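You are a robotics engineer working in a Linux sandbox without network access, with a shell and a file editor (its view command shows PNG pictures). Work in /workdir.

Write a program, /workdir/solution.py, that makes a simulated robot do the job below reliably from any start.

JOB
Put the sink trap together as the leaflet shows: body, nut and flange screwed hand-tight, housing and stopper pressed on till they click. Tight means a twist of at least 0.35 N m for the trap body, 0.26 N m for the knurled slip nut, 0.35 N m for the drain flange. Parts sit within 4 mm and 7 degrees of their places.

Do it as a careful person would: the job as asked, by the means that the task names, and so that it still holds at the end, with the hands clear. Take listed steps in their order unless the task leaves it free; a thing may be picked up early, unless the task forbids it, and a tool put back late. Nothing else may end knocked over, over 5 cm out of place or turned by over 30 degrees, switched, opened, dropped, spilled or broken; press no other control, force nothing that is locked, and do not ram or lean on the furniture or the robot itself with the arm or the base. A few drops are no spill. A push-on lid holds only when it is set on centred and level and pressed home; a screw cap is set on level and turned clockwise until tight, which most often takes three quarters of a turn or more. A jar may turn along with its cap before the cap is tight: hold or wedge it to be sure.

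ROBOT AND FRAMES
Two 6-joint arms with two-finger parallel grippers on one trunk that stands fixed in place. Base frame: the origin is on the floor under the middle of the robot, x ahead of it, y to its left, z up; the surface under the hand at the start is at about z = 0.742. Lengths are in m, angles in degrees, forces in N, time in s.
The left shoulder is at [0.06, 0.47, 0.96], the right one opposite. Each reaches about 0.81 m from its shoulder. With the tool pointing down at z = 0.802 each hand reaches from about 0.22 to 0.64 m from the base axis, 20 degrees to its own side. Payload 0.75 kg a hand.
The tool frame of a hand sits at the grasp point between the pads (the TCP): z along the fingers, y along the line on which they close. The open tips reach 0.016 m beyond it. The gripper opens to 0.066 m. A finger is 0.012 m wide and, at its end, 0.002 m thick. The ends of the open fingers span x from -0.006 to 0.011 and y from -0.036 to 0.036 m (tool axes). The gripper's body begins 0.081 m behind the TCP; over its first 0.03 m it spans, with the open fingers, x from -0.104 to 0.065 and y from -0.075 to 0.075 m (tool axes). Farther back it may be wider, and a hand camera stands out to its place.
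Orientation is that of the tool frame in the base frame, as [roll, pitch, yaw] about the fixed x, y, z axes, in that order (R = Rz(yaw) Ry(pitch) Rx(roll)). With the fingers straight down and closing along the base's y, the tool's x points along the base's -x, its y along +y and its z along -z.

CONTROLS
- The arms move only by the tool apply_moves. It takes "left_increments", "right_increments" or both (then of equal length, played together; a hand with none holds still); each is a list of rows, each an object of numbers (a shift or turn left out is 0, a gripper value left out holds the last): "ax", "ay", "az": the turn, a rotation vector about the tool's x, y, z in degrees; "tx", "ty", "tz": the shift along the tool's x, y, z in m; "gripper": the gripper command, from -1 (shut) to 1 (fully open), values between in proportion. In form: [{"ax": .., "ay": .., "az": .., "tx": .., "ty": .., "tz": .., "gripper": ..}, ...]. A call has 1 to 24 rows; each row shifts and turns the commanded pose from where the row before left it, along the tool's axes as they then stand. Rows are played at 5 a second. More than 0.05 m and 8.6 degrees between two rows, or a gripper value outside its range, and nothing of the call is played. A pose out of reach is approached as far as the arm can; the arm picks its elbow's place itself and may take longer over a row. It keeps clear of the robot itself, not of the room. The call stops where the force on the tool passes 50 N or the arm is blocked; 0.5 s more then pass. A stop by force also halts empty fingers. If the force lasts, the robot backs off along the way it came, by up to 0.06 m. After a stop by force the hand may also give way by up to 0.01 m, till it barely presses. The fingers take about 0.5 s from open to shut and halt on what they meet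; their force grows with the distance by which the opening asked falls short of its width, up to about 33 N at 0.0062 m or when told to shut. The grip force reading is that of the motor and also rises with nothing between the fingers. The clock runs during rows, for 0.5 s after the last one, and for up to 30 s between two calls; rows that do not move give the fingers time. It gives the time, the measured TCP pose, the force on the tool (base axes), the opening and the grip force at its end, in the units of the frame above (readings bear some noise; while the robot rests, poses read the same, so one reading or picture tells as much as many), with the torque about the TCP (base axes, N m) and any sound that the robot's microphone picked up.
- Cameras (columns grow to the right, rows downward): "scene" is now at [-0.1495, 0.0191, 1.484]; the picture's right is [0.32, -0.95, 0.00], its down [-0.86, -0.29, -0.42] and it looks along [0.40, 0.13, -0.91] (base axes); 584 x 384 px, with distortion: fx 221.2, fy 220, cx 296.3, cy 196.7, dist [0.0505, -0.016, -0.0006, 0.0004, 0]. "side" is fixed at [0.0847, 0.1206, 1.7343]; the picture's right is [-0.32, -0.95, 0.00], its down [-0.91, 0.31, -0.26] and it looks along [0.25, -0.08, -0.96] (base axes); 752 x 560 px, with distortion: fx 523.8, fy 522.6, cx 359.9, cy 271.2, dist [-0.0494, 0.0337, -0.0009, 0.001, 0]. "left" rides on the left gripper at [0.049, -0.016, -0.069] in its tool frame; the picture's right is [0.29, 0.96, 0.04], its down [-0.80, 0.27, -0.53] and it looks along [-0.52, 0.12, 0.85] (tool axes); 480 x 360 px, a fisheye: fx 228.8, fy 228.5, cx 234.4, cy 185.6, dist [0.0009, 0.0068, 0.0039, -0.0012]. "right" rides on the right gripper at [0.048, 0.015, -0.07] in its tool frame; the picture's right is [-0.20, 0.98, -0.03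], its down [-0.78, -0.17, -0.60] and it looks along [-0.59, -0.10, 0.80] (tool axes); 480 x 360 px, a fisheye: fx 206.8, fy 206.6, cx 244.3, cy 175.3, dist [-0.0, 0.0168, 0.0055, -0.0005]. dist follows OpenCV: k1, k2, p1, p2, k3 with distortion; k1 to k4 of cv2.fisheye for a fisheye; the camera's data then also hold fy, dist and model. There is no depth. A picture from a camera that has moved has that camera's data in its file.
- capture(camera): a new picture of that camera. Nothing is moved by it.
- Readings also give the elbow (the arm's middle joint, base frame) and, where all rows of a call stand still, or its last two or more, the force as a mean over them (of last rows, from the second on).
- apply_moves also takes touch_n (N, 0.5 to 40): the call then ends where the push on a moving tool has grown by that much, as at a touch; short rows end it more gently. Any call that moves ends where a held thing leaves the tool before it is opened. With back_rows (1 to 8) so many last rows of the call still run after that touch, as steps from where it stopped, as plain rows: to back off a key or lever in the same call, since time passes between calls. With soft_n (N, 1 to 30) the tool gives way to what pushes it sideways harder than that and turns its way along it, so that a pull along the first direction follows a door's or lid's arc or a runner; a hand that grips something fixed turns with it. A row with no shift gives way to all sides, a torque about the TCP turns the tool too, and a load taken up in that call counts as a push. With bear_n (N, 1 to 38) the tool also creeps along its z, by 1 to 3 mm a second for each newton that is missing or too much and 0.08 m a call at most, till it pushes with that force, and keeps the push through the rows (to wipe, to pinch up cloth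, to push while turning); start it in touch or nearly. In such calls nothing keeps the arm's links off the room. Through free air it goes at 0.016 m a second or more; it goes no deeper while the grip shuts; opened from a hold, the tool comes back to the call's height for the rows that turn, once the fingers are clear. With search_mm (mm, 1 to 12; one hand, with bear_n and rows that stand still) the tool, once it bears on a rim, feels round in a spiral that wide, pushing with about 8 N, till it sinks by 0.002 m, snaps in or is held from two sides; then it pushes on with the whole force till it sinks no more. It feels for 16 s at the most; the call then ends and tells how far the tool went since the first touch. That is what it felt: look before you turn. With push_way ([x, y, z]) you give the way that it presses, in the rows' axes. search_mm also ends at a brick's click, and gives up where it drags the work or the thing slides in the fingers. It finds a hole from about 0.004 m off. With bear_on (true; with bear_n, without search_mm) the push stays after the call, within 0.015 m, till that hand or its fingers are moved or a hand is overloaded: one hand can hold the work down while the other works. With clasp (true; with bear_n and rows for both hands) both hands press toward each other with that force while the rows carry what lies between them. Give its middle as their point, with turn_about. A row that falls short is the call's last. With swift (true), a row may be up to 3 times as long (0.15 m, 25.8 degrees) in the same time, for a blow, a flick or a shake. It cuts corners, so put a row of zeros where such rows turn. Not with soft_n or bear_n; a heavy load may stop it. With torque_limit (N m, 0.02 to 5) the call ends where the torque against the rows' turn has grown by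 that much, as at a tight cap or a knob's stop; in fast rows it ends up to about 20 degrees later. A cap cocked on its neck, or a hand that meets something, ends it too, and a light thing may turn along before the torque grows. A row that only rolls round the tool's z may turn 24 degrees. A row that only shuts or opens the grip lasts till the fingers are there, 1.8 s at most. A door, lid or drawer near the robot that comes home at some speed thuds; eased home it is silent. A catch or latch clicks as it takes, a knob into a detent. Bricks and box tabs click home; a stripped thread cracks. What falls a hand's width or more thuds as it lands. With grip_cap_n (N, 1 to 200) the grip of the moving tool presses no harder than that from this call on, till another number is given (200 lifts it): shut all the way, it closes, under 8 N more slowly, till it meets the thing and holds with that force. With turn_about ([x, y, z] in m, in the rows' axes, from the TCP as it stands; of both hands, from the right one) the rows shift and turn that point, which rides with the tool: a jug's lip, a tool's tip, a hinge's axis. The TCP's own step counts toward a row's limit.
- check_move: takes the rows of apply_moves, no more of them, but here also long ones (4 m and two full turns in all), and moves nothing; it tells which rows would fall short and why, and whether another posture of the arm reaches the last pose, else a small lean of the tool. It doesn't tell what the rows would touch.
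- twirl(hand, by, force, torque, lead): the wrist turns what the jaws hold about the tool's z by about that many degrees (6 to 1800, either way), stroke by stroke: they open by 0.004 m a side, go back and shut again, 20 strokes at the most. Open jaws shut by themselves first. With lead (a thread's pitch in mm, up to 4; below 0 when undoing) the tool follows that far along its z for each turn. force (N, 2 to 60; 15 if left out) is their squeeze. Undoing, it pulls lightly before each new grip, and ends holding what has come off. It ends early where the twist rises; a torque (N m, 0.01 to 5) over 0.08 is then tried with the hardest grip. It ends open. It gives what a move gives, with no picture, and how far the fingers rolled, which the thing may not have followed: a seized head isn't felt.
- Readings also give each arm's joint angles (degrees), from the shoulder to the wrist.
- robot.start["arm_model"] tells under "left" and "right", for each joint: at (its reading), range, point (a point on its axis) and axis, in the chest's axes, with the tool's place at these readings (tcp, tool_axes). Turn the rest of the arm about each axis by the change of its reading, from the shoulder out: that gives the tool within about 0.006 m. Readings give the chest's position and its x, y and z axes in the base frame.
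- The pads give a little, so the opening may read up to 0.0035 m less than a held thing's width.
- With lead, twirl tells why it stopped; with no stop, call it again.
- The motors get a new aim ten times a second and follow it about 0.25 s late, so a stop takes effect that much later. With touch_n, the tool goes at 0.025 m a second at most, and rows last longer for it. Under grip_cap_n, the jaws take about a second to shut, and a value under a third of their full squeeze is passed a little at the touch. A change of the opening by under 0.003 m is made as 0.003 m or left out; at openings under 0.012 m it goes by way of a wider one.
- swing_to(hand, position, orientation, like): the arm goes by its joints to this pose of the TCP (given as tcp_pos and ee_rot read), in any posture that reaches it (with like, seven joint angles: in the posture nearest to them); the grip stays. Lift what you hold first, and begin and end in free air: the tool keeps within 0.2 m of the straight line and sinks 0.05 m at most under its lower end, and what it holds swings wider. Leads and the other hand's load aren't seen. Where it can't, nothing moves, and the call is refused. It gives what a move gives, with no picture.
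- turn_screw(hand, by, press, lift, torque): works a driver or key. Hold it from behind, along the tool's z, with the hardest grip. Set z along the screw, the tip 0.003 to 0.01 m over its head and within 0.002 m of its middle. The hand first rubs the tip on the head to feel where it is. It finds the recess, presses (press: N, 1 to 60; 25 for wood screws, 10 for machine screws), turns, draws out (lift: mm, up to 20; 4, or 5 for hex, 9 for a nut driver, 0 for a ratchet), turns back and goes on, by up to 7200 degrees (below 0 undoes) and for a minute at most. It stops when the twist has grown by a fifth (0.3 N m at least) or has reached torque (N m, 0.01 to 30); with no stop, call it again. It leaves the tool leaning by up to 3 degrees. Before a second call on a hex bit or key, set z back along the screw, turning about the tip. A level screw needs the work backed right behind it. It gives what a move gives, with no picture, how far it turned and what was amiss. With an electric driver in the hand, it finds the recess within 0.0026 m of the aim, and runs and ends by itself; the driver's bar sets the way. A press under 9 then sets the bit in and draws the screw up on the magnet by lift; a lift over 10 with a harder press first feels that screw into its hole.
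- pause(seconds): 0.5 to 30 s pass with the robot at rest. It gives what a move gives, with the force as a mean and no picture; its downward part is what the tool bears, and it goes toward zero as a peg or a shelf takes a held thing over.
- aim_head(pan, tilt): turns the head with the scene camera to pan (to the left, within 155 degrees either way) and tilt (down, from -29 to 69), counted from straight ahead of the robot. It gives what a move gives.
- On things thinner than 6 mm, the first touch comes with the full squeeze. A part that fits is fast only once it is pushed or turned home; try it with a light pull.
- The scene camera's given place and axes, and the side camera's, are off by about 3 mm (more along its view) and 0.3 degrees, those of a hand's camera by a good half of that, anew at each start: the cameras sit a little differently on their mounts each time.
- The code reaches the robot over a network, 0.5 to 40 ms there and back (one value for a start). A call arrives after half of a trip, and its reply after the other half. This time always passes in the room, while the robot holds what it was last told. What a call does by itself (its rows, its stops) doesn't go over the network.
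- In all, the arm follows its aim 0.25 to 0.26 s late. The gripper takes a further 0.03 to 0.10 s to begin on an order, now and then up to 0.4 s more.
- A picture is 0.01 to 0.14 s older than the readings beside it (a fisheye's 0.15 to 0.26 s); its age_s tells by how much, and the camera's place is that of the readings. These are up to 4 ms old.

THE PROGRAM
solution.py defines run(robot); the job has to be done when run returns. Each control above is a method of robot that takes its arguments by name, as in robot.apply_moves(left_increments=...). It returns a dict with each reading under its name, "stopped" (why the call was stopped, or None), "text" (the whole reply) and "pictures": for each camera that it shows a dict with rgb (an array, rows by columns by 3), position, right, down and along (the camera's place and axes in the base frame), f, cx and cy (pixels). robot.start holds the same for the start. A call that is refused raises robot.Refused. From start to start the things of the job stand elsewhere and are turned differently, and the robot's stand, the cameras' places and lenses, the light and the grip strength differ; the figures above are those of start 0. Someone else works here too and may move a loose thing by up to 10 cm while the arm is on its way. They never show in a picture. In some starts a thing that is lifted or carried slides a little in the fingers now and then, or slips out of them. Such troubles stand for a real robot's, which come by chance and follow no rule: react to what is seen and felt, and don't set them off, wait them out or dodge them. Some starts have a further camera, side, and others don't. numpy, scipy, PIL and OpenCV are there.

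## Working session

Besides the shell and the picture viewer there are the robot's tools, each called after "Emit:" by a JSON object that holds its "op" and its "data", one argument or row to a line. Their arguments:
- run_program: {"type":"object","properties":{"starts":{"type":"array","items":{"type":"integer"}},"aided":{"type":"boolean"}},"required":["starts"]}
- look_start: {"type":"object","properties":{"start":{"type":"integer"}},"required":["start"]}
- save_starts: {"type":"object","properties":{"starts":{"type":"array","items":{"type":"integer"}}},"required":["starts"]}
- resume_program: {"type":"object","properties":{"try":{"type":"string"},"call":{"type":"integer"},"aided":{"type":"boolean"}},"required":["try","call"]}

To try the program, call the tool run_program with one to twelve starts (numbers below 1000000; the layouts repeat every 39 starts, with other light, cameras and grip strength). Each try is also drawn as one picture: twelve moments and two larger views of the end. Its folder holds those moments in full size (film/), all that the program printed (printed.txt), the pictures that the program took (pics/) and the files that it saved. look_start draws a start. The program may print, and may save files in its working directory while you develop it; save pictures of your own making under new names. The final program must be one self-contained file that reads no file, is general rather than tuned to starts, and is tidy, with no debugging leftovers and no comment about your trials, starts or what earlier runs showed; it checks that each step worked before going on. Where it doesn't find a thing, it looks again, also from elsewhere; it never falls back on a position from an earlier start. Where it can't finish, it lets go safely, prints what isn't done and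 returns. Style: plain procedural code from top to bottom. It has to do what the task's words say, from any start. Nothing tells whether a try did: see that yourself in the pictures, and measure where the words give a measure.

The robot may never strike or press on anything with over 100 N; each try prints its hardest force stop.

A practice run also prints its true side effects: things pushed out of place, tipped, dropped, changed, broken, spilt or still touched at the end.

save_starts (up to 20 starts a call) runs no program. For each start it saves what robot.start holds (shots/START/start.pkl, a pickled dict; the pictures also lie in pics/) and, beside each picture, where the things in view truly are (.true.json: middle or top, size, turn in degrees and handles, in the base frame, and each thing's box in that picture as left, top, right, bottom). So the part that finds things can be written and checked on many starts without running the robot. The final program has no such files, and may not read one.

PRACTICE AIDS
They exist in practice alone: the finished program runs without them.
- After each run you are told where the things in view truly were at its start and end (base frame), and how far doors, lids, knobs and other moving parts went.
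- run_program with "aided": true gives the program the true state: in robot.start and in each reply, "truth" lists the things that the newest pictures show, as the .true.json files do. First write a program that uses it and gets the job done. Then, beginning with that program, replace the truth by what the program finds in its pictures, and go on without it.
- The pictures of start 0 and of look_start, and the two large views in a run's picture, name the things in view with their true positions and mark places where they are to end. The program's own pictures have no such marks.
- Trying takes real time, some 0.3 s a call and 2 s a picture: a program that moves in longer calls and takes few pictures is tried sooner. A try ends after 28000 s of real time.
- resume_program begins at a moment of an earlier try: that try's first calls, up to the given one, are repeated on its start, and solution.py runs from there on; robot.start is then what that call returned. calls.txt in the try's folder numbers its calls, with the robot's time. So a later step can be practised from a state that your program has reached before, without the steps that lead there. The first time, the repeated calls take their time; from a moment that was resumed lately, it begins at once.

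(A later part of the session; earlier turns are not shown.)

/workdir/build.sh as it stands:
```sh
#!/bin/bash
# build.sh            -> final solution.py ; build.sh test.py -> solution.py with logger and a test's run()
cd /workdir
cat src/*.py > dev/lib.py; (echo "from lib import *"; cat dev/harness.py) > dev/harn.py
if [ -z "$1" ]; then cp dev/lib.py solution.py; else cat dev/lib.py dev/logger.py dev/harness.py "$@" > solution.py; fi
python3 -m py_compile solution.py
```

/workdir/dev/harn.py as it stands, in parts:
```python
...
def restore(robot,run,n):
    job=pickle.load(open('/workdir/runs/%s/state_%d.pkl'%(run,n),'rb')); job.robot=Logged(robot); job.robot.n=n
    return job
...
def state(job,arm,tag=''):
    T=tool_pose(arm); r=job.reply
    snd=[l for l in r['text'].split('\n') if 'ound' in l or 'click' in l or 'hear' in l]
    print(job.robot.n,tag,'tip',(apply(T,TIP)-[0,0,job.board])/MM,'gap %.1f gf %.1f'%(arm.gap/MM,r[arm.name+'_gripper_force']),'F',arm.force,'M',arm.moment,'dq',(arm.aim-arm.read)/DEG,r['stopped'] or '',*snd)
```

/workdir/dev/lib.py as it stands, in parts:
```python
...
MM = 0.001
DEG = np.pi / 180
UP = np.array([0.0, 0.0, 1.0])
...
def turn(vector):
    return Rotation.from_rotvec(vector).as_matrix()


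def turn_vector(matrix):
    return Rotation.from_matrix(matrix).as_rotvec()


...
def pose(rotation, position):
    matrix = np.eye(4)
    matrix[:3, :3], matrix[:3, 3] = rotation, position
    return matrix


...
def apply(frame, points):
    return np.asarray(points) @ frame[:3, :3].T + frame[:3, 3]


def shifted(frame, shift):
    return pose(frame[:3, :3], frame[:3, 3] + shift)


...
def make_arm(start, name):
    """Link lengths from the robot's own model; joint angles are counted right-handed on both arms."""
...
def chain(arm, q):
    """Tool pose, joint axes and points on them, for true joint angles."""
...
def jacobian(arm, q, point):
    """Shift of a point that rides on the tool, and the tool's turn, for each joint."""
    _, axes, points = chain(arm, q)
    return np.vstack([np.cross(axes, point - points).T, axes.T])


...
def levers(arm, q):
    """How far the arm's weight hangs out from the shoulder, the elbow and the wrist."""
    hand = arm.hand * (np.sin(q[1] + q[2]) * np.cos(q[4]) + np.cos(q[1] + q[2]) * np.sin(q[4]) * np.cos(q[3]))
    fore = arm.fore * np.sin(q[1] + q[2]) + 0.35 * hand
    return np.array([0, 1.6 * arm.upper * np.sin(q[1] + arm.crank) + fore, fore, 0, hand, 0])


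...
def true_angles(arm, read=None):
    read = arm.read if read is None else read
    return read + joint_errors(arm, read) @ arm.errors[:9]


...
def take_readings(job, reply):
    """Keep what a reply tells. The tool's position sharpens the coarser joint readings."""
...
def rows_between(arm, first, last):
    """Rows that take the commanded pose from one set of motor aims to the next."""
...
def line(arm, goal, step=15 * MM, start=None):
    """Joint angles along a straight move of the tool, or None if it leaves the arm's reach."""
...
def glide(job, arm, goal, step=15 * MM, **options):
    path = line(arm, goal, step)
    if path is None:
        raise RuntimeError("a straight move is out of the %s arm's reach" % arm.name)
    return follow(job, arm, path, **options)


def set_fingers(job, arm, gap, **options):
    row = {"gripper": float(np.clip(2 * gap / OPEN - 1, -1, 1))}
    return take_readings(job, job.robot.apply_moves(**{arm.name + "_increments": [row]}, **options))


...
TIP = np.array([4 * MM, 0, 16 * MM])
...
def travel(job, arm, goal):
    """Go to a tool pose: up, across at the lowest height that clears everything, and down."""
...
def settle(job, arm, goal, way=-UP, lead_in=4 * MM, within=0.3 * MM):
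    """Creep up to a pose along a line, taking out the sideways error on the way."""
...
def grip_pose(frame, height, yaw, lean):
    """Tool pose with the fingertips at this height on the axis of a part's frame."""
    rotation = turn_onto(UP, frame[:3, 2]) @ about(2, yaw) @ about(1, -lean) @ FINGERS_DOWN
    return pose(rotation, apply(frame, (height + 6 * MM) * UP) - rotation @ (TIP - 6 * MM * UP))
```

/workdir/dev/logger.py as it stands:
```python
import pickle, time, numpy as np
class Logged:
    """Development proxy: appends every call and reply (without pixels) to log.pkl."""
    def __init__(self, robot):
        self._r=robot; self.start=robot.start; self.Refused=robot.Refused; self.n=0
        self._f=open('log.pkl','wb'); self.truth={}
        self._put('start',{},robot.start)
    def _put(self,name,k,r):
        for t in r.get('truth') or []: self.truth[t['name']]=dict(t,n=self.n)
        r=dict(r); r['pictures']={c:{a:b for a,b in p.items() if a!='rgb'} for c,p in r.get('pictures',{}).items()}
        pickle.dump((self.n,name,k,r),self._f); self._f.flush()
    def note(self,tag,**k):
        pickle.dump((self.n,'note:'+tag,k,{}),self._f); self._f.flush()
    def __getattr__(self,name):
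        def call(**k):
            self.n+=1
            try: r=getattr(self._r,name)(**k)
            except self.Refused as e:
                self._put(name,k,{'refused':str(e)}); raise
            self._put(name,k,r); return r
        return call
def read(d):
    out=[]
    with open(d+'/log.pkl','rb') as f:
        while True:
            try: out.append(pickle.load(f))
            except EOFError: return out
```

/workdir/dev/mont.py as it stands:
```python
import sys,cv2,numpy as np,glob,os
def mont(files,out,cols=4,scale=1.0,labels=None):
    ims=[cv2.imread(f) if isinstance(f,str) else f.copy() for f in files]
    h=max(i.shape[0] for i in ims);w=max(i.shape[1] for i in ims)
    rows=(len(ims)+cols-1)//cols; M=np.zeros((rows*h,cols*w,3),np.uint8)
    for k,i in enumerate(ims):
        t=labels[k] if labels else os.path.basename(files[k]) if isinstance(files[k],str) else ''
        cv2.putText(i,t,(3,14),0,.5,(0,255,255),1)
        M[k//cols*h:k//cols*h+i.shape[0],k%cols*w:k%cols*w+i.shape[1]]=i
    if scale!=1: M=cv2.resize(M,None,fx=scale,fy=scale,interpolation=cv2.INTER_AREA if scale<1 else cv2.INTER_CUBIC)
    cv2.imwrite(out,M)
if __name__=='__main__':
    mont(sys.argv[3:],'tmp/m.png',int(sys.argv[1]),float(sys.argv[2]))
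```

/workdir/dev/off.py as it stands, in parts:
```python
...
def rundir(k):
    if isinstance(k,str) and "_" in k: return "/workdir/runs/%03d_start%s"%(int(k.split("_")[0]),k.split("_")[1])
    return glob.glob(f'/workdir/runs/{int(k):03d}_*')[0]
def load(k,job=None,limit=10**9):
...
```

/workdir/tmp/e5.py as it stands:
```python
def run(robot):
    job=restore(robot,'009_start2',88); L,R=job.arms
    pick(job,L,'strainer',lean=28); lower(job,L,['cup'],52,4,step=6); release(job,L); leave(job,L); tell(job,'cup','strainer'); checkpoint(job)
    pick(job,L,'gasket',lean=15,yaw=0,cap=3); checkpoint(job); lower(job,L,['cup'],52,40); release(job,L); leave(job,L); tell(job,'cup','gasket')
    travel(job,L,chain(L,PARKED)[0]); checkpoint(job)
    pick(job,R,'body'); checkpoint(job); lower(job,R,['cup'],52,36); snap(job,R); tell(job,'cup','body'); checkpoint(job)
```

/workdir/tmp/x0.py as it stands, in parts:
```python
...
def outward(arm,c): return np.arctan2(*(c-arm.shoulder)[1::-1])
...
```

View /workdir/tmp/m.png

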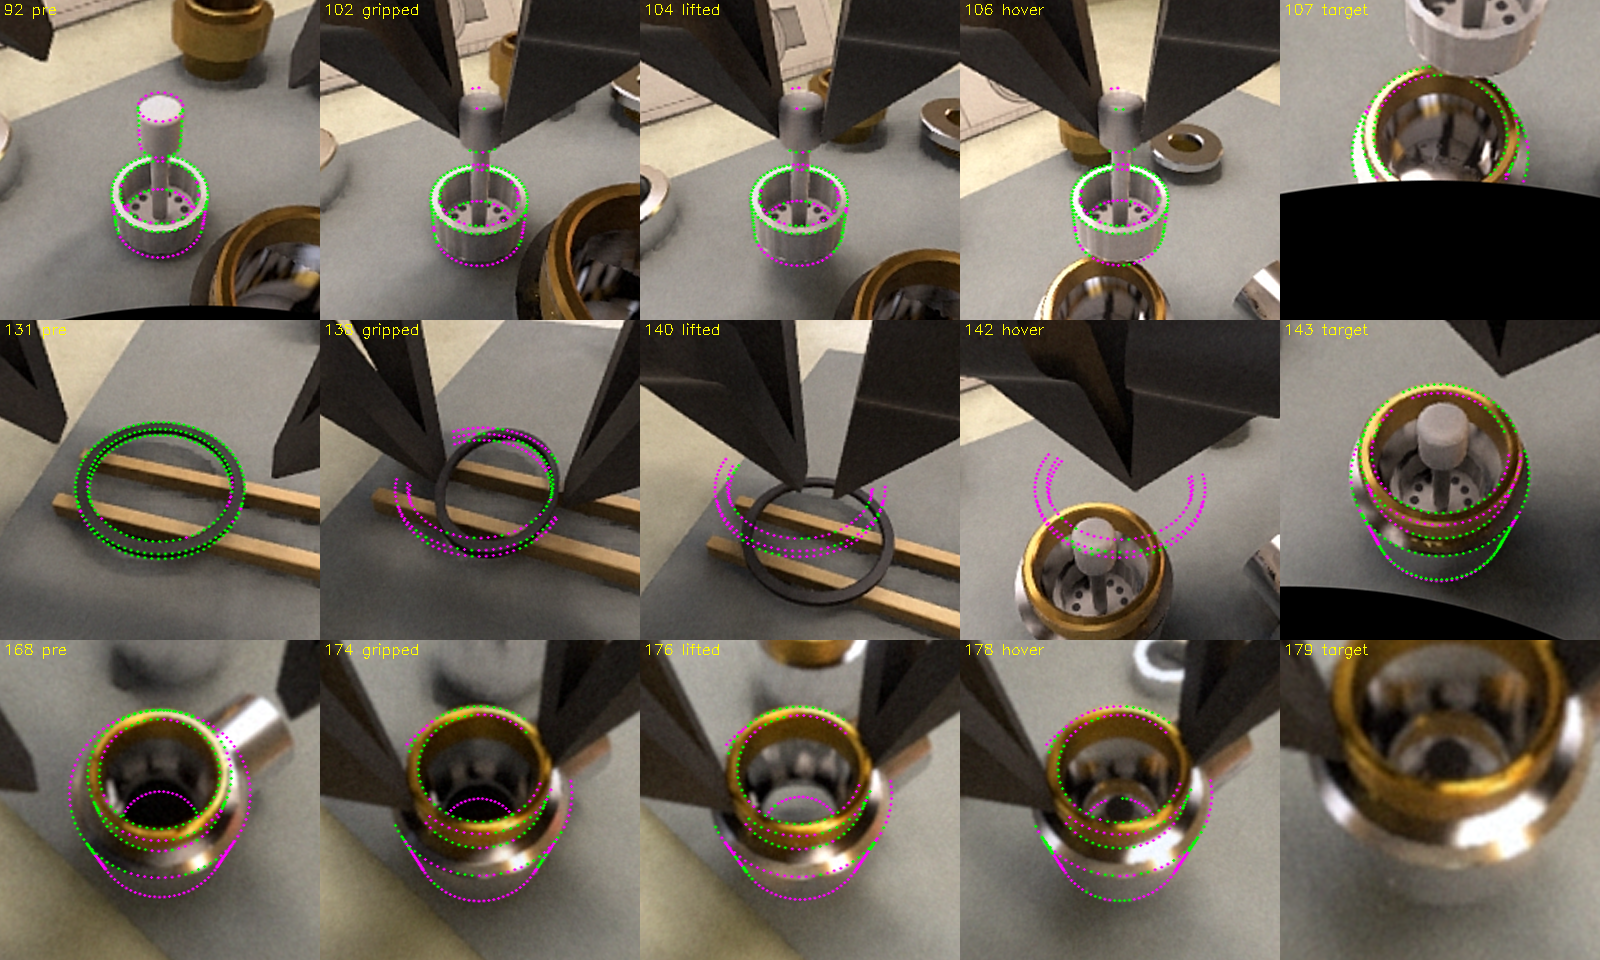

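```bash
cd /workdir && cat > dev/cmds.py <<'E'
"""Rebuild the commanded joint angles of a run."""
from off import *
def ik_free(arm,T,near):
    q=near.copy()
    for _ in range(6):
        C=chain(arm,q)[0]; q=q+np.linalg.lstsq(jacobian(arm,q,C[:3,3]),np.r_[T[:3,3]-C[:3,3],turn_vector(T[:3,:3]@C[:3,:3].T)],rcond=1e-3)[0]
    return q
def commands(k,state=None):
    L=read(rundir(k)); out=[]
    job=pickle.load(open('/workdir/runs/'+state,'rb')) if state else Record(arms=[make_arm(L[0][3],h) for h in('left','right')])
    C={a.name:chain(a,a.aim)[0] if state else None for a in job.arms}
    for n,name,kw,r in L:
        if 'left_tcp_pos' not in r: continue
        take_readings(job,r)
        for a in job.arms:
            h=a.name; moved=False
            if name=='swing_to' and kw['hand']==h: C[h]=pose(Rotation.from_euler('xyz',kw['orientation'],degrees=True).as_matrix(),kw['position'])
            for row in kw.get(h+'_increments',[]):
                if C[h] is not None: C[h]=C[h]@pose(turn(np.array([row.get(x,0) for x in('ax','ay','az')])*DEG),[row.get(x,0) for x in('tx','ty','tz')]); moved=True
            if moved: out.append(Record(n=n,arm=a,q=a.read.copy(),aim=ik_free(a,C[h],a.read),F=np.array(r[h+'_wrist_force']),M=a.moment,r=r,kw=kw))
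    return out
E
cat > tmp/k1.py <<'E'
import sys; sys.path.insert(0,'/workdir/dev')
from cmds import *
from scipy.optimize import least_squares
for D in (commands(11,'009_start2/state_88.pkl'),commands(7),commands(5)):
  for hand in('left','right'):
    d=[x for x in D if x.arm.name==hand and abs(x.q[4])>.3]
    if len(d)<20: continue
    J=np.array([jacobian(x.arm,x.q,chain(x.arm,x.q)[0][:3,3]) for x in d]); dq=np.array([x.aim-x.q for x in d]); lv=np.array([levers(x.arm,x.q) for x in d]); W=np.array([np.r_[x.F,x.M] for x in d])
    tau=np.einsum('nij,ni->nj',J,W); print(hand,len(d))
    for j in range(6):
        A=np.c_[dq[:,j],lv[:,j],np.ones(len(d))]; c=np.linalg.lstsq(A,-tau[:,j],rcond=None)[0]
        print('  j',j,c,'res %.3f of %.3f'%((A@c+tau[:,j]).std(),tau[:,j].std()))
E
python3 tmp/k1.py
```

```text
left 64
  j 0 [ 44.90   0.00   0.00] res 0.299 of 0.335
  j 1 [ 176.82    5.53    1.05] res 2.373 of 4.673
  j 2 [167.75   7.18  -1.16] res 1.261 of 2.430
  j 3 [-3.95  0.00  0.02] res 0.096 of 0.097
  j 4 [16.09 -4.56  0.50] res 0.687 of 0.704
  j 5 [-0.21  0.00 -0.00] res 0.031 of 0.031
right 27
  j 0 [ 30.57   0.00   0.03] res 0.287 of 0.306
  j 1 [114.98   4.89  -1.46] res 2.567 of 3.053
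  j 2 [83.75 33.24 -8.52] res 1.611 of 1.911
  j 3 [ 14.13   0.00   0.02] res 0.140 of 0.146
  j 4 [30.84 26.47 -0.29] res 0.902 of 0.939
  j 5 [ 1.76  0.00 -0.00] res 0.022 of 0.022
left 22
  j 0 [ 45.49   0.00   0.06] res 0.163 of 0.188
  j 1 [56.50 -0.51  0.84] res 0.455 of 0.503
  j 2 [107.54  -2.09   0.76] res 0.483 of 0.763
  j 3 [ 1.53  0.00  0.01] res 0.063 of 0.063
  j 4 [-56.64   3.25  -0.57] res 0.302 of 0.386
  j 5 [ 2.98  0.00 -0.00] res 0.021 of 0.025
left 103
  j 0 [ 16.95   0.00   0.04] res 0.420 of 0.421
  j 1 [13.55 -0.03  0.10] res 0.606 of 0.624
  j 2 [ 84.49   1.37   0.36] res 0.857 of 1.066
  j 3 [ 8.80 -0.00 -0.00] res 0.117 of 0.124
  j 4 [ 5.60  1.96 -0.13] res 0.829 of 0.834
  j 5 [ 2.23  0.00 -0.00] res 0.023 of 0.025
right 106
  j 0 [21.91  0.00 -0.03] res 0.303 of 0.306
  j 1 [34.15 -0.85  1.01] res 0.405 of 0.543
  j 2 [84.43 -3.41  1.51] res 0.634 of 0.811
  j 3 [ 0.07  0.00  0.01] res 0.075 of 0.075
  j 4 [ 18.34   0.22   0.09] res 0.549 of 0.555
  j 5 [ 0.65  0.00 -0.00] res 0.027 of 0.027
```

```bash
cd /workdir && cat >> tmp/x0.py <<'E'
def raw(job,arm,aims,rest=2,**o):
    rows=[]
    for a in aims: rows+=rows_between(arm,arm.aim,a); arm.aim=a
    return take_readings(job,job.robot.apply_moves(**{arm.name+'_increments':rows+[{'tz':0.}]*rest},**o))
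E
cat > tmp/e6.py <<'E'
def run(robot):
    job=restore(robot,'009_start2',88); L,R=job.arms
    c=np.array([.555,-.27,job.board]); G=grip_pose(pose(np.eye(3),c),0,outward(R,c),0)
    set_fingers(job,R,0); travel(job,R,shifted(G,UP*.04)); a0=R.aim.copy()
    for j in range(6):
        for d in (.4,.8,.4,0,-.4,-.8,-.4,0):
            raw(job,R,[a0+np.eye(6)[j]*d*DEG*(2 if j==1 else 1)]); state(job,R,'j%d %4.1f'%(j,d))
    settle(job,R,shifted(G,UP*3*MM)); glide(job,R,shifted(G,-UP*3*MM),1*MM,free=False); state(job,R,'touch')
    a0=R.aim.copy(); q=true_angles(R); J=jacobian(R,q,apply(G,TIP)); K=np.array([60,80,120,20,35,10.])
    for f in (5,10,15,20,25,30,35,30,20,10,0):
        raw(job,R,[a0-J[2]*f/K]); state(job,R,'f %d'%f)
    for f in (3,10,20,30):
        r=raw(job,R,[],rest=15,bear_n=f); state(job,R,'bear %d'%f)
    print(r['text'])
    raw(job,R,[],rest=3); state(job,R,'after')
    raw(job,R,[a0+J[2]*8/K]); state(job,R,'up')
E
./build.sh tmp/x0.py tmp/e6.py
```

```text
(no output)
```

Emit:
{"op": "resume_program", "data": {
  "try": "009_start2",
  "call": 88
}}

```text
start 2: the program ran to its end; ended at 182 s after 75 calls; force stops 1, the hardest at 61 N; side effects: none; picture: runs/012_start2/film.png
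truly, at the start (base frame, m): trap cup middle [0.419, -0.024, 0.779], turned -100.0 degrees; hair strainer middle [0.484, -0.032, 0.781], turned 93.0 degrees; black gasket middle [0.4, 0.291, 0.76], turned -69.0 degrees; inlet pipe middle [0.552, 0.211, 0.791], turned -22.0 degrees; blue slip washer middle [0.393, 0.201, 0.762], turned 109.0 degrees; red basin seal middle [0.385, 0.122, 0.762], turned -94.0 degrees; trap body middle [0.345, -0.085, 0.781], turned -104.0 degrees; knurled slip nut middle [0.561, 0.022, 0.761], turned 38.0 degrees; brass drain housing middle [0.553, -0.133, 0.772], turned 160.0 degrees; drain flange middle [0.487, -0.179, 0.762], turned -21.0 degrees; pop-up stopper middle [0.271, -0.243, 0.76], turned -157.0 degrees; plumbing board middle [0.442, -0.003, 0.752], turned -94.0 degrees; sink trap leaflet middle [0.754, -0.028, 0.878], turned -91.0 degrees
truly, at the end (base frame, m): trap cup middle [0.419, -0.024, 0.779], turned -100.0 degrees; hair strainer middle [0.484, -0.032, 0.781], turned 93.0 degrees; black gasket middle [0.4, 0.291, 0.76], turned -69.0 degrees; inlet pipe middle [0.552, 0.211, 0.791], turned -22.0 degrees; blue slip washer middle [0.393, 0.201, 0.762], turned 109.0 degrees; red basin seal middle [0.385, 0.122, 0.762], turned -94.0 degrees; trap body middle [0.345, -0.085, 0.781], turned -104.0 degrees; knurled slip nut middle [0.561, 0.023, 0.761], turned 38.0 degrees; brass drain housing middle [0.553, -0.133, 0.772], turned 160.0 degrees; drain flange middle [0.487, -0.179, 0.762], turned -21.0 degrees; pop-up stopper middle [0.271, -0.243, 0.76], turned -157.0 degrees; sink trap leaflet middle [0.754, -0.028, 0.878], turned -91.0 degrees; plumbing board middle [0.442, -0.003, 0.752], turned -94.0 degrees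; coral towel middle [0.594, -0.549, 0.767], its own corners [[0.561, -0.434, 0.752], [0.516, -0.539, 0.752], [0.488, -0.656, 0.753], [0.592, -0.455, 0.788]], 29% lying open
 0.06 11.19  3.73  0.22 -0.51 -0.01] 
153 f 35 tip [ 555.50 -270.38   -2.09] gap 0.0 gf 0.1 F [-3.07 -1.73 40.01] M [-0.10  0.43 -0.04] dq [ 0.07 13.06  4.43  0.23 -0.56 -0.01] 
154 f 30 tip [ 555.36 -270.39   -1.98] gap 0.0 gf 0.0 F [-1.03 -0.95 31.75] M [-0.08  0.32 -0.02] dq [ 0.07 11.14  3.84  0.22 -0.62 -0.01] 
155 f 20 tip [ 555.17 -270.35   -1.88] gap 0.0 gf 0.0 F [-0.42 -0.57  6.93] M [-0.02 -0.04  0.03] dq [ 0.09  7.34  2.55  0.10 -0.58  0.07] 
156 f 10 tip [ 567.44 -265.46   28.01] gap 0.0 gf 0.1 F [ 0.93  0.58 -1.71] M [ 0.00 -0.04  0.01] dq [ 0.10  6.54  1.59  0.09 -0.24 -0.03] 
157 f 0 tip [ 584.66 -258.47   71.98] gap 0.0 gf 0.1 F [ 3.43  1.20 -1.61] M [-0.03  0.13  0.01] dq [ 0.09  6.57  1.57  0.09  0.03 -0.01] 
158 bear 3 tip [ 591.92 -255.49   53.77] gap 0.0 gf 0.0 F [-0.80 -0.22  0.42] M [ 0.02  0.12 -0.03] dq [ 0.09  4.48  1.68  0.11  3.39 -0.10] 
159 bear 10 tip [ 602.14 -252.37   -6.24] gap 0.0 gf 0.0 F [-5.00 -1.98  1.57] M [-0.01  0.10 -0.02] dq [ 0.17 -3.55  5.09  0.16  7.95 -0.11] 
160 bear 20 tip [ 602.57 -252.38   -6.65] gap 0.0 gf 0.0 F [-18.61  -7.03  19.04] M [-0.13  0.40  0.02] dq [ 0.17 -3.90  5.76  0.21  7.34 -0.11] 
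161 bear 30 tip [ 603.00 -252.38   -7.05] gap 0.0 gf 0.2 F [-25.63  -9.84  26.69] M [-0.26  0.65  0.00] dq [ 0.18 -4.20  6.31  0.21  6.89 -0.14] 
t: 179.4
left_tcp_pos: [0.4354, 0.5004, 1.088]
left_ee_rot: [-179.6, 5.3, -175.5]
left_wrist_force: [0.4, -0.7, 0.3]
left_mean force: [0.52, 0.03, 0.22]
left_moment: [0.05, 0.02, 0.02]
left_finger_gap: 0.066
left_gripper_force: 0.1
left_joint angles: [-4.9, -0.1, 0.0, 84.9, 0.4, 89.9, -0.4]
left_elbow: [0.119, 0.4749, 1.2599]
right_tcp_pos: [0.6009, -0.2474, 0.7613]
right_ee_rot: [-176.9, 8.8, -151.5]
right_wrist_force: [-23.5, -9.2, 27.5]
right_mean force: [-25.63, -9.84, 26.69]
right_moment: [-0.26, 0.65, 0.0]
right_finger_gap: 0.0
right_gripper_force: 0.2
right_joint angles: [23.1, 55.2, 0.0, 59.2, -2.7, 56.7, -3.9]
right_elbow: [0.3179, -0.36, 1.0821]
right joints allow a turn about the tool's z of: [180.0, -170.0]
chest position: [-0.0009, -0.0, 0.96]
chest axes: [[1.0, 0.0, 0.0011], [0.0, 1.0, 0.0], [-0.0011, 0.0, 1.0]]
head pan, tilt: [-7.8, 47.4]
stops so far: 1, the hardest at 61 N
162 after tip [ 603.00 -252.38   -7.05] gap 0.0 gf 0.0 F [-23.79  -8.93  27.06] M [-0.28  0.65 -0.05] dq [ 0.18 -4.20  6.31  0.21  6.89 -0.14] 
163 up tip [ 611.11 -249.45    0.65] gap 0.0 gf 0.0 F [ 6.32  2.55 -1.55] M [-0.07  0.11  0.01] dq [ 0.20 -5.94  3.80  0.24 10.33 -0.09]
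```

```bash
cd /workdir && head -64 runs/012_start2/printed.txt | sed 's/gap.*gf [0-9.]* //' | cut -c1-200
```

```text
91 j0  0.4 tip [ 554.88 -267.43   39.50] F [-2.41 -1.13  1.02] M [ 0.00  0.07 -0.04] dq [ 0.10 -0.50 -0.62  0.06 -0.18 -0.17] 
92 j0  0.8 tip [ 553.39 -264.04   39.19] F [-4.09 -1.77  0.83] M [ 0.09 -0.08  0.02] dq [ 0.10 -0.55 -0.59  0.08 -0.21 -0.17] 
93 j0  0.4 tip [ 553.62 -263.84   39.49] F [-4.82 -2.22  0.57] M [ 0.05 -0.06  0.00] dq [-0.31 -0.53 -0.57  0.07 -0.18 -0.07] 
94 j0  0.0 tip [ 555.48 -268.63   39.58] F [-3.75 -1.47  0.43] M [ 0.07 -0.04  0.01] dq [-0.15 -0.51 -0.59  0.06 -0.20 -0.09] 
95 j0 -0.4 tip [ 557.26 -271.74   39.68] F [-3.83 -1.42  0.63] M [ 0.05 -0.06 -0.01] dq [-0.20 -0.55 -0.48  0.12 -0.20 -0.08] 
96 j0 -0.8 tip [ 558.43 -274.74   39.78] F [-4.05 -1.65  0.53] M [ 0.03 -0.07 -0.06] dq [-0.25 -0.54 -0.48  0.11 -0.21 -0.10] 
97 j0 -0.4 tip [ 558.66 -274.24   39.98] F [-3.04 -1.31  0.77] M [ 0.01  0.01 -0.06] dq [ 0.11 -0.54 -0.44  0.11 -0.16 -0.07] 
98 j0  0.0 tip [ 556.99 -270.24   39.98] F [-2.38 -0.87  1.16] M [ 0.02  0.06  0.01] dq [ 0.04 -0.53 -0.46  0.12 -0.17 -0.16] 
99 j1  0.4 tip [ 555.22 -270.89   32.71] F [-3.86 -1.49  0.68] M [ 0.09 -0.08  0.02] dq [ 0.05 -0.72 -0.06  0.09 -0.49 -0.19] 
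100 j1  0.8 tip [ 554.39 -271.21   27.32] F [ 0.23  0.33  1.30] M [-0.07  0.06  0.00] dq [ 0.06 -0.31 -0.42  0.07  0.16 -0.15] 
101 j1  0.4 tip [ 553.48 -271.52   27.54] F [-2.60 -1.22 -0.12] M [ 0.07 -0.07 -0.01] dq [ 0.05 -1.12 -0.36  0.06 -0.19 -0.19] 
102 j1  0.0 tip [ 553.90 -271.22   28.83] F [ 0.60 -0.07 -1.19] M [ 0.05  0.02 -0.02] dq [ 0.02 -1.93 -0.08  0.10 -0.48 -0.21] 
103 j1 -0.4 tip [ 554.77 -271.01   31.02] F [ 2.80  1.35 -2.34] M [ 0.05 -0.09  0.00] dq [ 0.04 -2.48 -0.09  0.10 -0.42 -0.20] 
104 j1 -0.8 tip [ 557.59 -270.03   40.48] F [ 5.13  2.43 -1.88] M [-0.10  0.09  0.00] dq [ 0.07 -2.26 -0.10  0.06 -0.44 -0.18] 
105 j1 -0.4 tip [ 557.73 -269.95   39.98] F [ 2.01  0.67 -0.61] M [-0.03  0.05  0.01] dq [ 0.06 -1.46 -0.21  0.06 -0.23  0.22] 
106 j1  0.0 tip [ 557.65 -269.85   39.68] F [ 1.21  0.72  0.69] M [-0.03  0.08  0.00] dq [ 0.05 -0.64 -0.31  0.05 -0.11  0.21] 
107 j2  0.4 tip [ 555.62 -270.45   38.00] F [ 1.41  0.68  0.84] M [-0.07  0.05 -0.03] dq [ 0.05 -0.63 -0.28  0.02 -0.11  0.21] 
108 j2  0.8 tip [ 553.91 -271.04   36.61] F [ 1.60  0.43  0.97] M [-0.07  0.07 -0.01] dq [ 0.05 -0.62 -0.19 -0.02 -0.12  0.22] 
109 j2  0.4 tip [ 554.39 -270.75   37.52] F [-4.33 -1.97  0.37] M [ 0.02 -0.12 -0.01] dq [ 0.04 -0.66 -0.32 -0.02 -0.35  0.22] 
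110 j2  0.0 tip [ 555.71 -270.44   38.01] F [-0.89 -0.41  0.61] M [-0.06  0.09  0.00] dq [ 0.06 -0.68 -0.59 -0.02 -0.19  0.23] 
111 j2 -0.4 tip [ 557.85 -269.33   40.10] F [-3.69 -1.67  0.60] M [-0.02 -0.03  0.03] dq [ 0.05 -0.67 -0.58 -0.05 -0.19  0.23] 
112 j2 -0.8 tip [ 560.19 -268.43   42.48] F [-4.25 -1.89  0.33] M [-0.03 -0.02  0.00] dq [ 0.04 -0.67 -0.47 -0.02 -0.28  0.22] 
113 j2 -0.4 tip [ 560.10 -268.42   42.48] F [ 1.16  0.46  0.68] M [ 0.00  0.10 -0.01] dq [ 0.04 -0.66 -0.09 -0.02 -0.29  0.22] 
114 j2  0.0 tip [ 558.71 -269.10   40.40] F [ 1.61  0.88  0.39] M [-0.06  0.04  0.02] dq [ 0.08 -0.68 -0.09 -0.09 -0.08  0.25] 
115 j3  0.4 tip [ 558.37 -269.31   40.10] F [ 0.53  0.08  1.26] M [-0.06  0.05  0.02] dq [ 0.08 -0.67 -0.16  0.31 -0.08  0.25] 
116 j3  0.8 tip [ 557.47 -267.58   39.86] F [ 1.01  0.50  0.45] M [ 0.00 -0.03  0.03] dq [ 0.04 -0.69 -0.18  0.27 -0.09  0.01] 
117 j3  0.4 tip [ 557.47 -267.58   39.86] F [-1.05 -0.49  0.33] M [-0.02 -0.07  0.02] dq [ 0.04 -0.69 -0.18 -0.13 -0.09  0.01] 
118 j3  0.0 tip [ 557.97 -269.28   40.00] F [ 0.01  0.31  0.29] M [ 0.06 -0.03 -0.02] dq [ 0.07 -0.66 -0.21 -0.11 -0.11 -0.10] 
119 j3 -0.4 tip [ 558.34 -270.41   40.06] F [-2.42 -1.14  0.37] M [ 0.04 -0.05  0.01] dq [ 0.04 -0.67 -0.17 -0.09 -0.18 -0.09] 
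120 j3 -0.8 tip [ 558.35 -270.42   40.06] F [-3.08 -1.00  0.28] M [ 0.08 -0.12 -0.03] dq [ 0.04 -0.67 -0.17 -0.49 -0.18  0.11] 
121 j3 -0.4 tip [ 558.35 -270.42   40.06] F [-1.39 -0.58  0.41] M [ 0.07 -0.05  0.01] dq [ 0.04 -0.67 -0.17 -0.09 -0.18  0.11] 
122 j3  0.0 tip [ 557.35 -270.62   40.07] F [-3.38 -1.57  0.38] M [-0.03 -0.16  0.02] dq [ 0.04 -0.68 -0.15  0.27 -0.47  0.12] 
123 j4  0.4 tip [ 557.35 -270.62   40.07] F [-0.22 -0.42  0.78] M [ 0.00 -0.04  0.01] dq [ 0.04 -0.68 -0.15  0.27 -0.07  0.12] 
124 j4  0.8 tip [ 557.24 -270.48   39.98] F [ 1.35  0.41  0.86] M [ 0.00 -0.12  0.04] dq [ 0.06 -0.69 -0.16  0.16  0.33  0.10] 
125 j4  0.4 tip [ 556.82 -270.58   39.98] F [-1.23 -0.47  0.50] M [ 0.00 -0.12  0.04] dq [ 0.05 -0.69 -0.16  0.17 -0.17  0.10] 
126 j4  0.0 tip [ 556.78 -269.82   39.31] F [ 0.48  0.36  0.20] M [-0.11  0.07 -0.04] dq [ 0.05 -0.68 -0.31 -0.04 -0.29  0.13] 
127 j4 -0.4 tip [ 558.44 -269.14   38.79] F [-0.52 -0.48  0.22] M [ 0.09 -0.13  0.00] dq [ 0.04 -0.65 -0.47 -0.01  0.00  0.11] 
128 j4 -0.8 tip [ 559.35 -268.84   39.98] F [-4.91 -2.33  0.34] M [ 0.10 -0.10 -0.02] dq [ 0.05 -0.74 -0.05 -0.01 -0.70  0.12] 
129 j4 -0.4 tip [ 559.35 -268.84   39.98] F [-0.62 -0.06  0.37] M [ 0.04  0.01  0.00] dq [ 0.05 -0.74 -0.05 -0.01 -0.30  0.12] 
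130 j4  0.0 tip [ 558.18 -269.12   38.90] F [ 2.08  0.44  0.08] M [ 0.02 -0.04  0.02] dq [ 0.06 -0.75 -0.26 -0.10  0.10  0.14] 
131 j5  0.4 tip [ 555.82 -270.20   36.41] F [ 3.05  1.53  0.23] M [-0.04  0.14 -0.02] dq [ 0.07 -0.75 -0.77 -0.08  0.20  0.13] 
132 j5  0.8 tip [ 555.97 -269.97   38.11] F [-3.03 -1.49  0.50] M [ 0.09 -0.11  0.01] dq [ 0.06 -0.75 -0.43 -0.08 -0.27  0.14] 
133 j5  0.4 tip [ 556.73 -269.58   39.51] F [-5.00 -1.98  0.30] M [ 0.06 -0.10  0.01] dq [ 0.05 -0.74 -0.15 -0.10 -0.47 -0.00] 
134 j5  0.0 tip [ 556.73 -269.59   39.51] F [-4.11 -1.60  0.25] M [ 0.07 -0.05 -0.05] dq [ 0.05 -0.74 -0.15 -0.10 -0.47 -0.21] 
135 j5 -0.4 tip [ 556.71 -269.61   39.50] F [-3.33 -1.43  0.80] M [ 0.07  0.02 -0.02] dq [ 0.04 -0.75 -0.13 -0.08 -0.50 -0.46] 
136 j5 -0.8 tip [ 556.74 -269.66   39.51] F [-2.96 -1.53  1.02] M [ 0.03 -0.01 -0.03] dq [ 0.05 -0.75 -0.14 -0.09 -0.49 -0.11] 
137 j5 -0.4 tip [ 556.74 -269.66   39.51] F [-3.40 -1.71  0.65] M [ 0.03 -0.01 -0.01] dq [ 0.05 -0.75 -0.14 -0.09 -0.49  0.29] 
138 j5  0.0 tip [ 556.72 -269.63   39.50] F [-4.29 -1.92  0.52] M [ 0.04 -0.03 -0.02] dq [ 0.04 -0.75 -0.13 -0.08 -0.49  0.24] 
146 touch tip [ 554.80 -269.60   -1.75] F [-1.20 -0.10  5.00] M [-0.07  0.14  0.03] dq [ 0.06 -0.12 -0.29 -0.07 -0.12 -0.02] 
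147 f 5 tip [ 555.01 -269.70   -1.96] F [-0.13  0.05 21.25] M [-0.11  0.31 -0.04] dq [ 0.07  1.73  0.41 -0.06 -0.17 -0.01] 
148 f 10 tip [ 555.09 -269.65   -1.99] F [-4.77 -2.48 32.66] M [ 0.02  0.12 -0.03] dq [ 0.02  3.57  1.17  0.10 -0.32 -0.12] 
149 f 15 tip [ 555.20 -269.75   -2.06] F [-3.35 -1.51 45.23] M [-0.14  0.40  0.00] dq [ 0.03  5.49  1.77  0.10 -0.29 -0.11] 
150 f 20 tip [ 554.95 -270.47   -1.58] F [-6.28 -3.33 50.48] M [-0.02 -0.06  0.02] dq [ 0.05  7.42  2.46  0.22 -0.57 -0.02] stopped in row 3 (right hand): the force on the tool passed its limit at 61 
151 f 25 tip [ 555.15 -270.38   -1.89] F [-1.49 -0.96 15.89] M [ 0.00  0.10 -0.01] dq [ 0.05  9.27  3.14  0.23 -0.57 -0.02] 
152 f 30 tip [ 555.29 -270.38   -1.99] F [-1.07 -1.28 27.42] M [-0.13  0.29  0.00] dq [ 0.06 11.19  3.73  0.22 -0.51 -0.01] 
153 f 35 tip [ 555.50 -270.38   -2.09] F [-3.07 -1.73 40.01] M [-0.10  0.43 -0.04] dq [ 0.07 13.06  4.43  0.23 -0.56 -0.01] 
154 f 30 tip [ 555.36 -270.39   -1.98] F [-1.03 -0.95 31.75] M [-0.08  0.32 -0.02] dq [ 0.07 11.14  3.84  0.22 -0.62 -0.01] 
155 f 20 tip [ 555.17 -270.35   -1.88] F [-0.42 -0.57  6.93] M [-0.02 -0.04  0.03] dq [ 0.09  7.34  2.55  0.10 -0.58  0.07] 
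156 f 10 tip [ 567.44 -265.46   28.01] F [ 0.93  0.58 -1.71] M [ 0.00 -0.04  0.01] dq [ 0.10  6.54  1.59  0.09 -0.24 -0.03] 
157 f 0 tip [ 584.66 -258.47   71.98] F [ 3.43  1.20 -1.61] M [-0.03  0.13  0.01] dq [ 0.09  6.57  1.57  0.09  0.03 -0.01] 
158 bear 3 tip [ 591.92 -255.49   53.77] F [-0.80 -0.22  0.42] M [ 0.02  0.12 -0.03] dq [ 0.09  4.48  1.68  0.11  3.39 -0.10] 
159 bear 10 tip [ 602.14 -252.37   -6.24] F [-5.00 -1.98  1.57] M [-0.01  0.10 -0.02] dq [ 0.17 -3.55  5.09  0.16  7.95 -0.11] 
160 bear 20 tip [ 602.57 -252.38   -6.65] F [-18.61  -7.03  19.04] M [-0.13  0.40  0.02] dq [ 0.17 -3.90  5.76  0.21  7.34 -0.11] 
161 bear 30 tip [ 603.00 -252.38   -7.05] F [-25.63  -9.84  26.69] M [-0.26  0.65  0.00] dq [ 0.18 -4.20  6.31  0.21  6.89 -0.14] 
```

```bash
cd /workdir && cat > tmp/e7.py <<'E'
def run(robot):
    job=restore(robot,'009_start2',88); L,R=job.arms
    c=np.array([.555,-.27,job.board+.06]); G=grip_pose(pose(np.eye(3),c),0,outward(R,c),0)
    travel(job,R,G); mv=lambda rows:job.robot.apply_moves(right_increments=rows)
    for k in range(4): mv([{'tz':0.}]*3)
    for ax,st in(('tx',.0003),('ty',.0003),('tz',.0005),('az',.2),('ay',.1)):
        for k in range(14): mv([{ax:st}]+[{'tz':0.}]*3)
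        for k in range(14): mv([{ax:-st}]+[{'tz':0.}]*3)
    T=chain(R,R.aim)[0]
    for d in list(range(14))+list(range(14,0,-1)):
        job.robot.swing_to(hand='right',position=(T[:3,3]+T[:3,0]*.0003*d).tolist(),orientation=Rotation.from_matrix(T[:3,:3]).as_euler('xyz',degrees=True).tolist()); mv([{'tz':0.}]*3)
E
./build.sh tmp/x0.py tmp/e7.py
cat > dev/plot.py <<'E'
import cv2,numpy as np
COL=[(0,0,220),(0,150,0),(220,0,0),(0,150,220),(180,0,180),(0,0,0),(150,150,0)]
def plot(panels,out='/workdir/tmp/m.png',w=1500,h=190):
    ims=[]
    for title,Y in panels:
        Y=np.array(Y,float).reshape(len(Y),-1); im=np.full((h,w,3),255,np.uint8); lo,hi=np.nanmin(Y),np.nanmax(Y)+1e-9
        X=lambda i:50+i*(w-60)/(len(Y)-1); V=lambda y:h-8-(y-lo)/(hi-lo)*(h-16)
        st=10**np.floor(np.log10((hi-lo)/2.5)); st*=5 if (hi-lo)/st>15 else 2 if (hi-lo)/st>7 else 1
        for g in np.arange(np.ceil(lo/st),hi/st)*st: cv2.line(im,(50,int(V(g))),(w,int(V(g))),(225,225,225)); cv2.putText(im,'%.3g'%g,(2,int(V(g))+4),0,.4,(0,0,0))
        for j in range(Y.shape[1]):
            P=np.c_[X(np.arange(len(Y))),V(Y[:,j])].astype(np.int32); cv2.polylines(im,[P],False,COL[j],1,cv2.LINE_AA)
            for p in P: cv2.circle(im,p.tolist(),2,COL[j],-1)
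        cv2.putText(im,title,(55,14),0,.5,(0,0,0)); im[-1]=0; ims.append(im)
    cv2.imwrite(out,np.vstack(ims))
E
cat > tmp/k2.py <<'E'
import sys; sys.path.insert(0,'/workdir/dev')
from cmds import *
from plot import plot
d=commands(13,'009_start2/state_88.pkl')[-172:]
J=np.array([jacobian(x.arm,x.q,chain(x.arm,x.q)[0][:3,3]) for x in d]); W=np.array([np.r_[x.r['right_mean force'],x.M] for x in d])
tau=-np.einsum('nij,ni->nj',J,W); q=np.array([x.q for x in d]); a=np.array([x.aim for x in d]); K=np.array([43,200,200,78,37,10.4])
est=q+tau/K
plot([('joint %d: red cmd, green read, blue read+tau/K'%j,(np.c_[a[:,j],q[:,j],est[:,j]][:,:3 if j in(1,2) else 2]-a[0,j])/DEG) for j in range(6)]+[('tau 2,3,5',tau[:,[1,2,4]])])
E
```

```text
(no output)
```

Emit:
{"op": "resume_program", "data": {
  "try": "009_start2",
  "call": 88
}}

```text
start 2: the program ran to its end; ended at 330 s after 201 calls; force stops 0; side effects: none; picture: runs/013_start2/film.png
truly, at the start (base frame, m): trap cup middle [0.419, -0.024, 0.779], turned -100.0 degrees; hair strainer middle [0.484, -0.032, 0.781], turned 93.0 degrees; black gasket middle [0.4, 0.291, 0.76], turned -69.0 degrees; inlet pipe middle [0.552, 0.211, 0.791], turned -22.0 degrees; blue slip washer middle [0.393, 0.201, 0.762], turned 109.0 degrees; red basin seal middle [0.385, 0.122, 0.762], turned -94.0 degrees; trap body middle [0.345, -0.085, 0.781], turned -104.0 degrees; knurled slip nut middle [0.561, 0.022, 0.761], turned 38.0 degrees; brass drain housing middle [0.553, -0.133, 0.772], turned 160.0 degrees; drain flange middle [0.487, -0.179, 0.762], turned -21.0 degrees; pop-up stopper middle [0.271, -0.243, 0.76], turned -157.0 degrees; plumbing board middle [0.442, -0.003, 0.752], turned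 -94.0 degrees; sink trap leaflet middle [0.754, -0.028, 0.878], turned -91.0 degrees
truly, at the end (base frame, m): trap cup middle [0.419, -0.024, 0.779], turned -100.0 degrees; hair strainer middle [0.484, -0.032, 0.781], turned 93.0 degrees; black gasket middle [0.4, 0.291, 0.76], turned -69.0 degrees; inlet pipe middle [0.552, 0.211, 0.791], turned -22.0 degrees; blue slip washer middle [0.393, 0.201, 0.762], turned 109.0 degrees; red basin seal middle [0.385, 0.122, 0.762], turned -94.0 degrees; trap body middle [0.345, -0.085, 0.781], turned -104.0 degrees; knurled slip nut middle [0.561, 0.022, 0.761], turned 38.0 degrees; brass drain housing middle [0.553, -0.133, 0.772], turned 160.0 degrees; drain flange middle [0.487, -0.179, 0.762], turned -21.0 degrees; pop-up stopper middle [0.271, -0.243, 0.76], turned -157.0 degrees; coral towel middle [0.594, -0.549, 0.767], its own corners [[0.561, -0.434, 0.752], [0.516, -0.539, 0.752], [0.488, -0.656, 0.753], [0.592, -0.455, 0.788]], 29% lying open; plumbing board middle [0.442, -0.003, 0.752], turned -94.0 degrees; sink trap leaflet middle [0.754, -0.028, 0.878], turned -91.0 degrees
```

```bash
cd /workdir && python3 tmp/k2.py
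```

```text
(no output)
```

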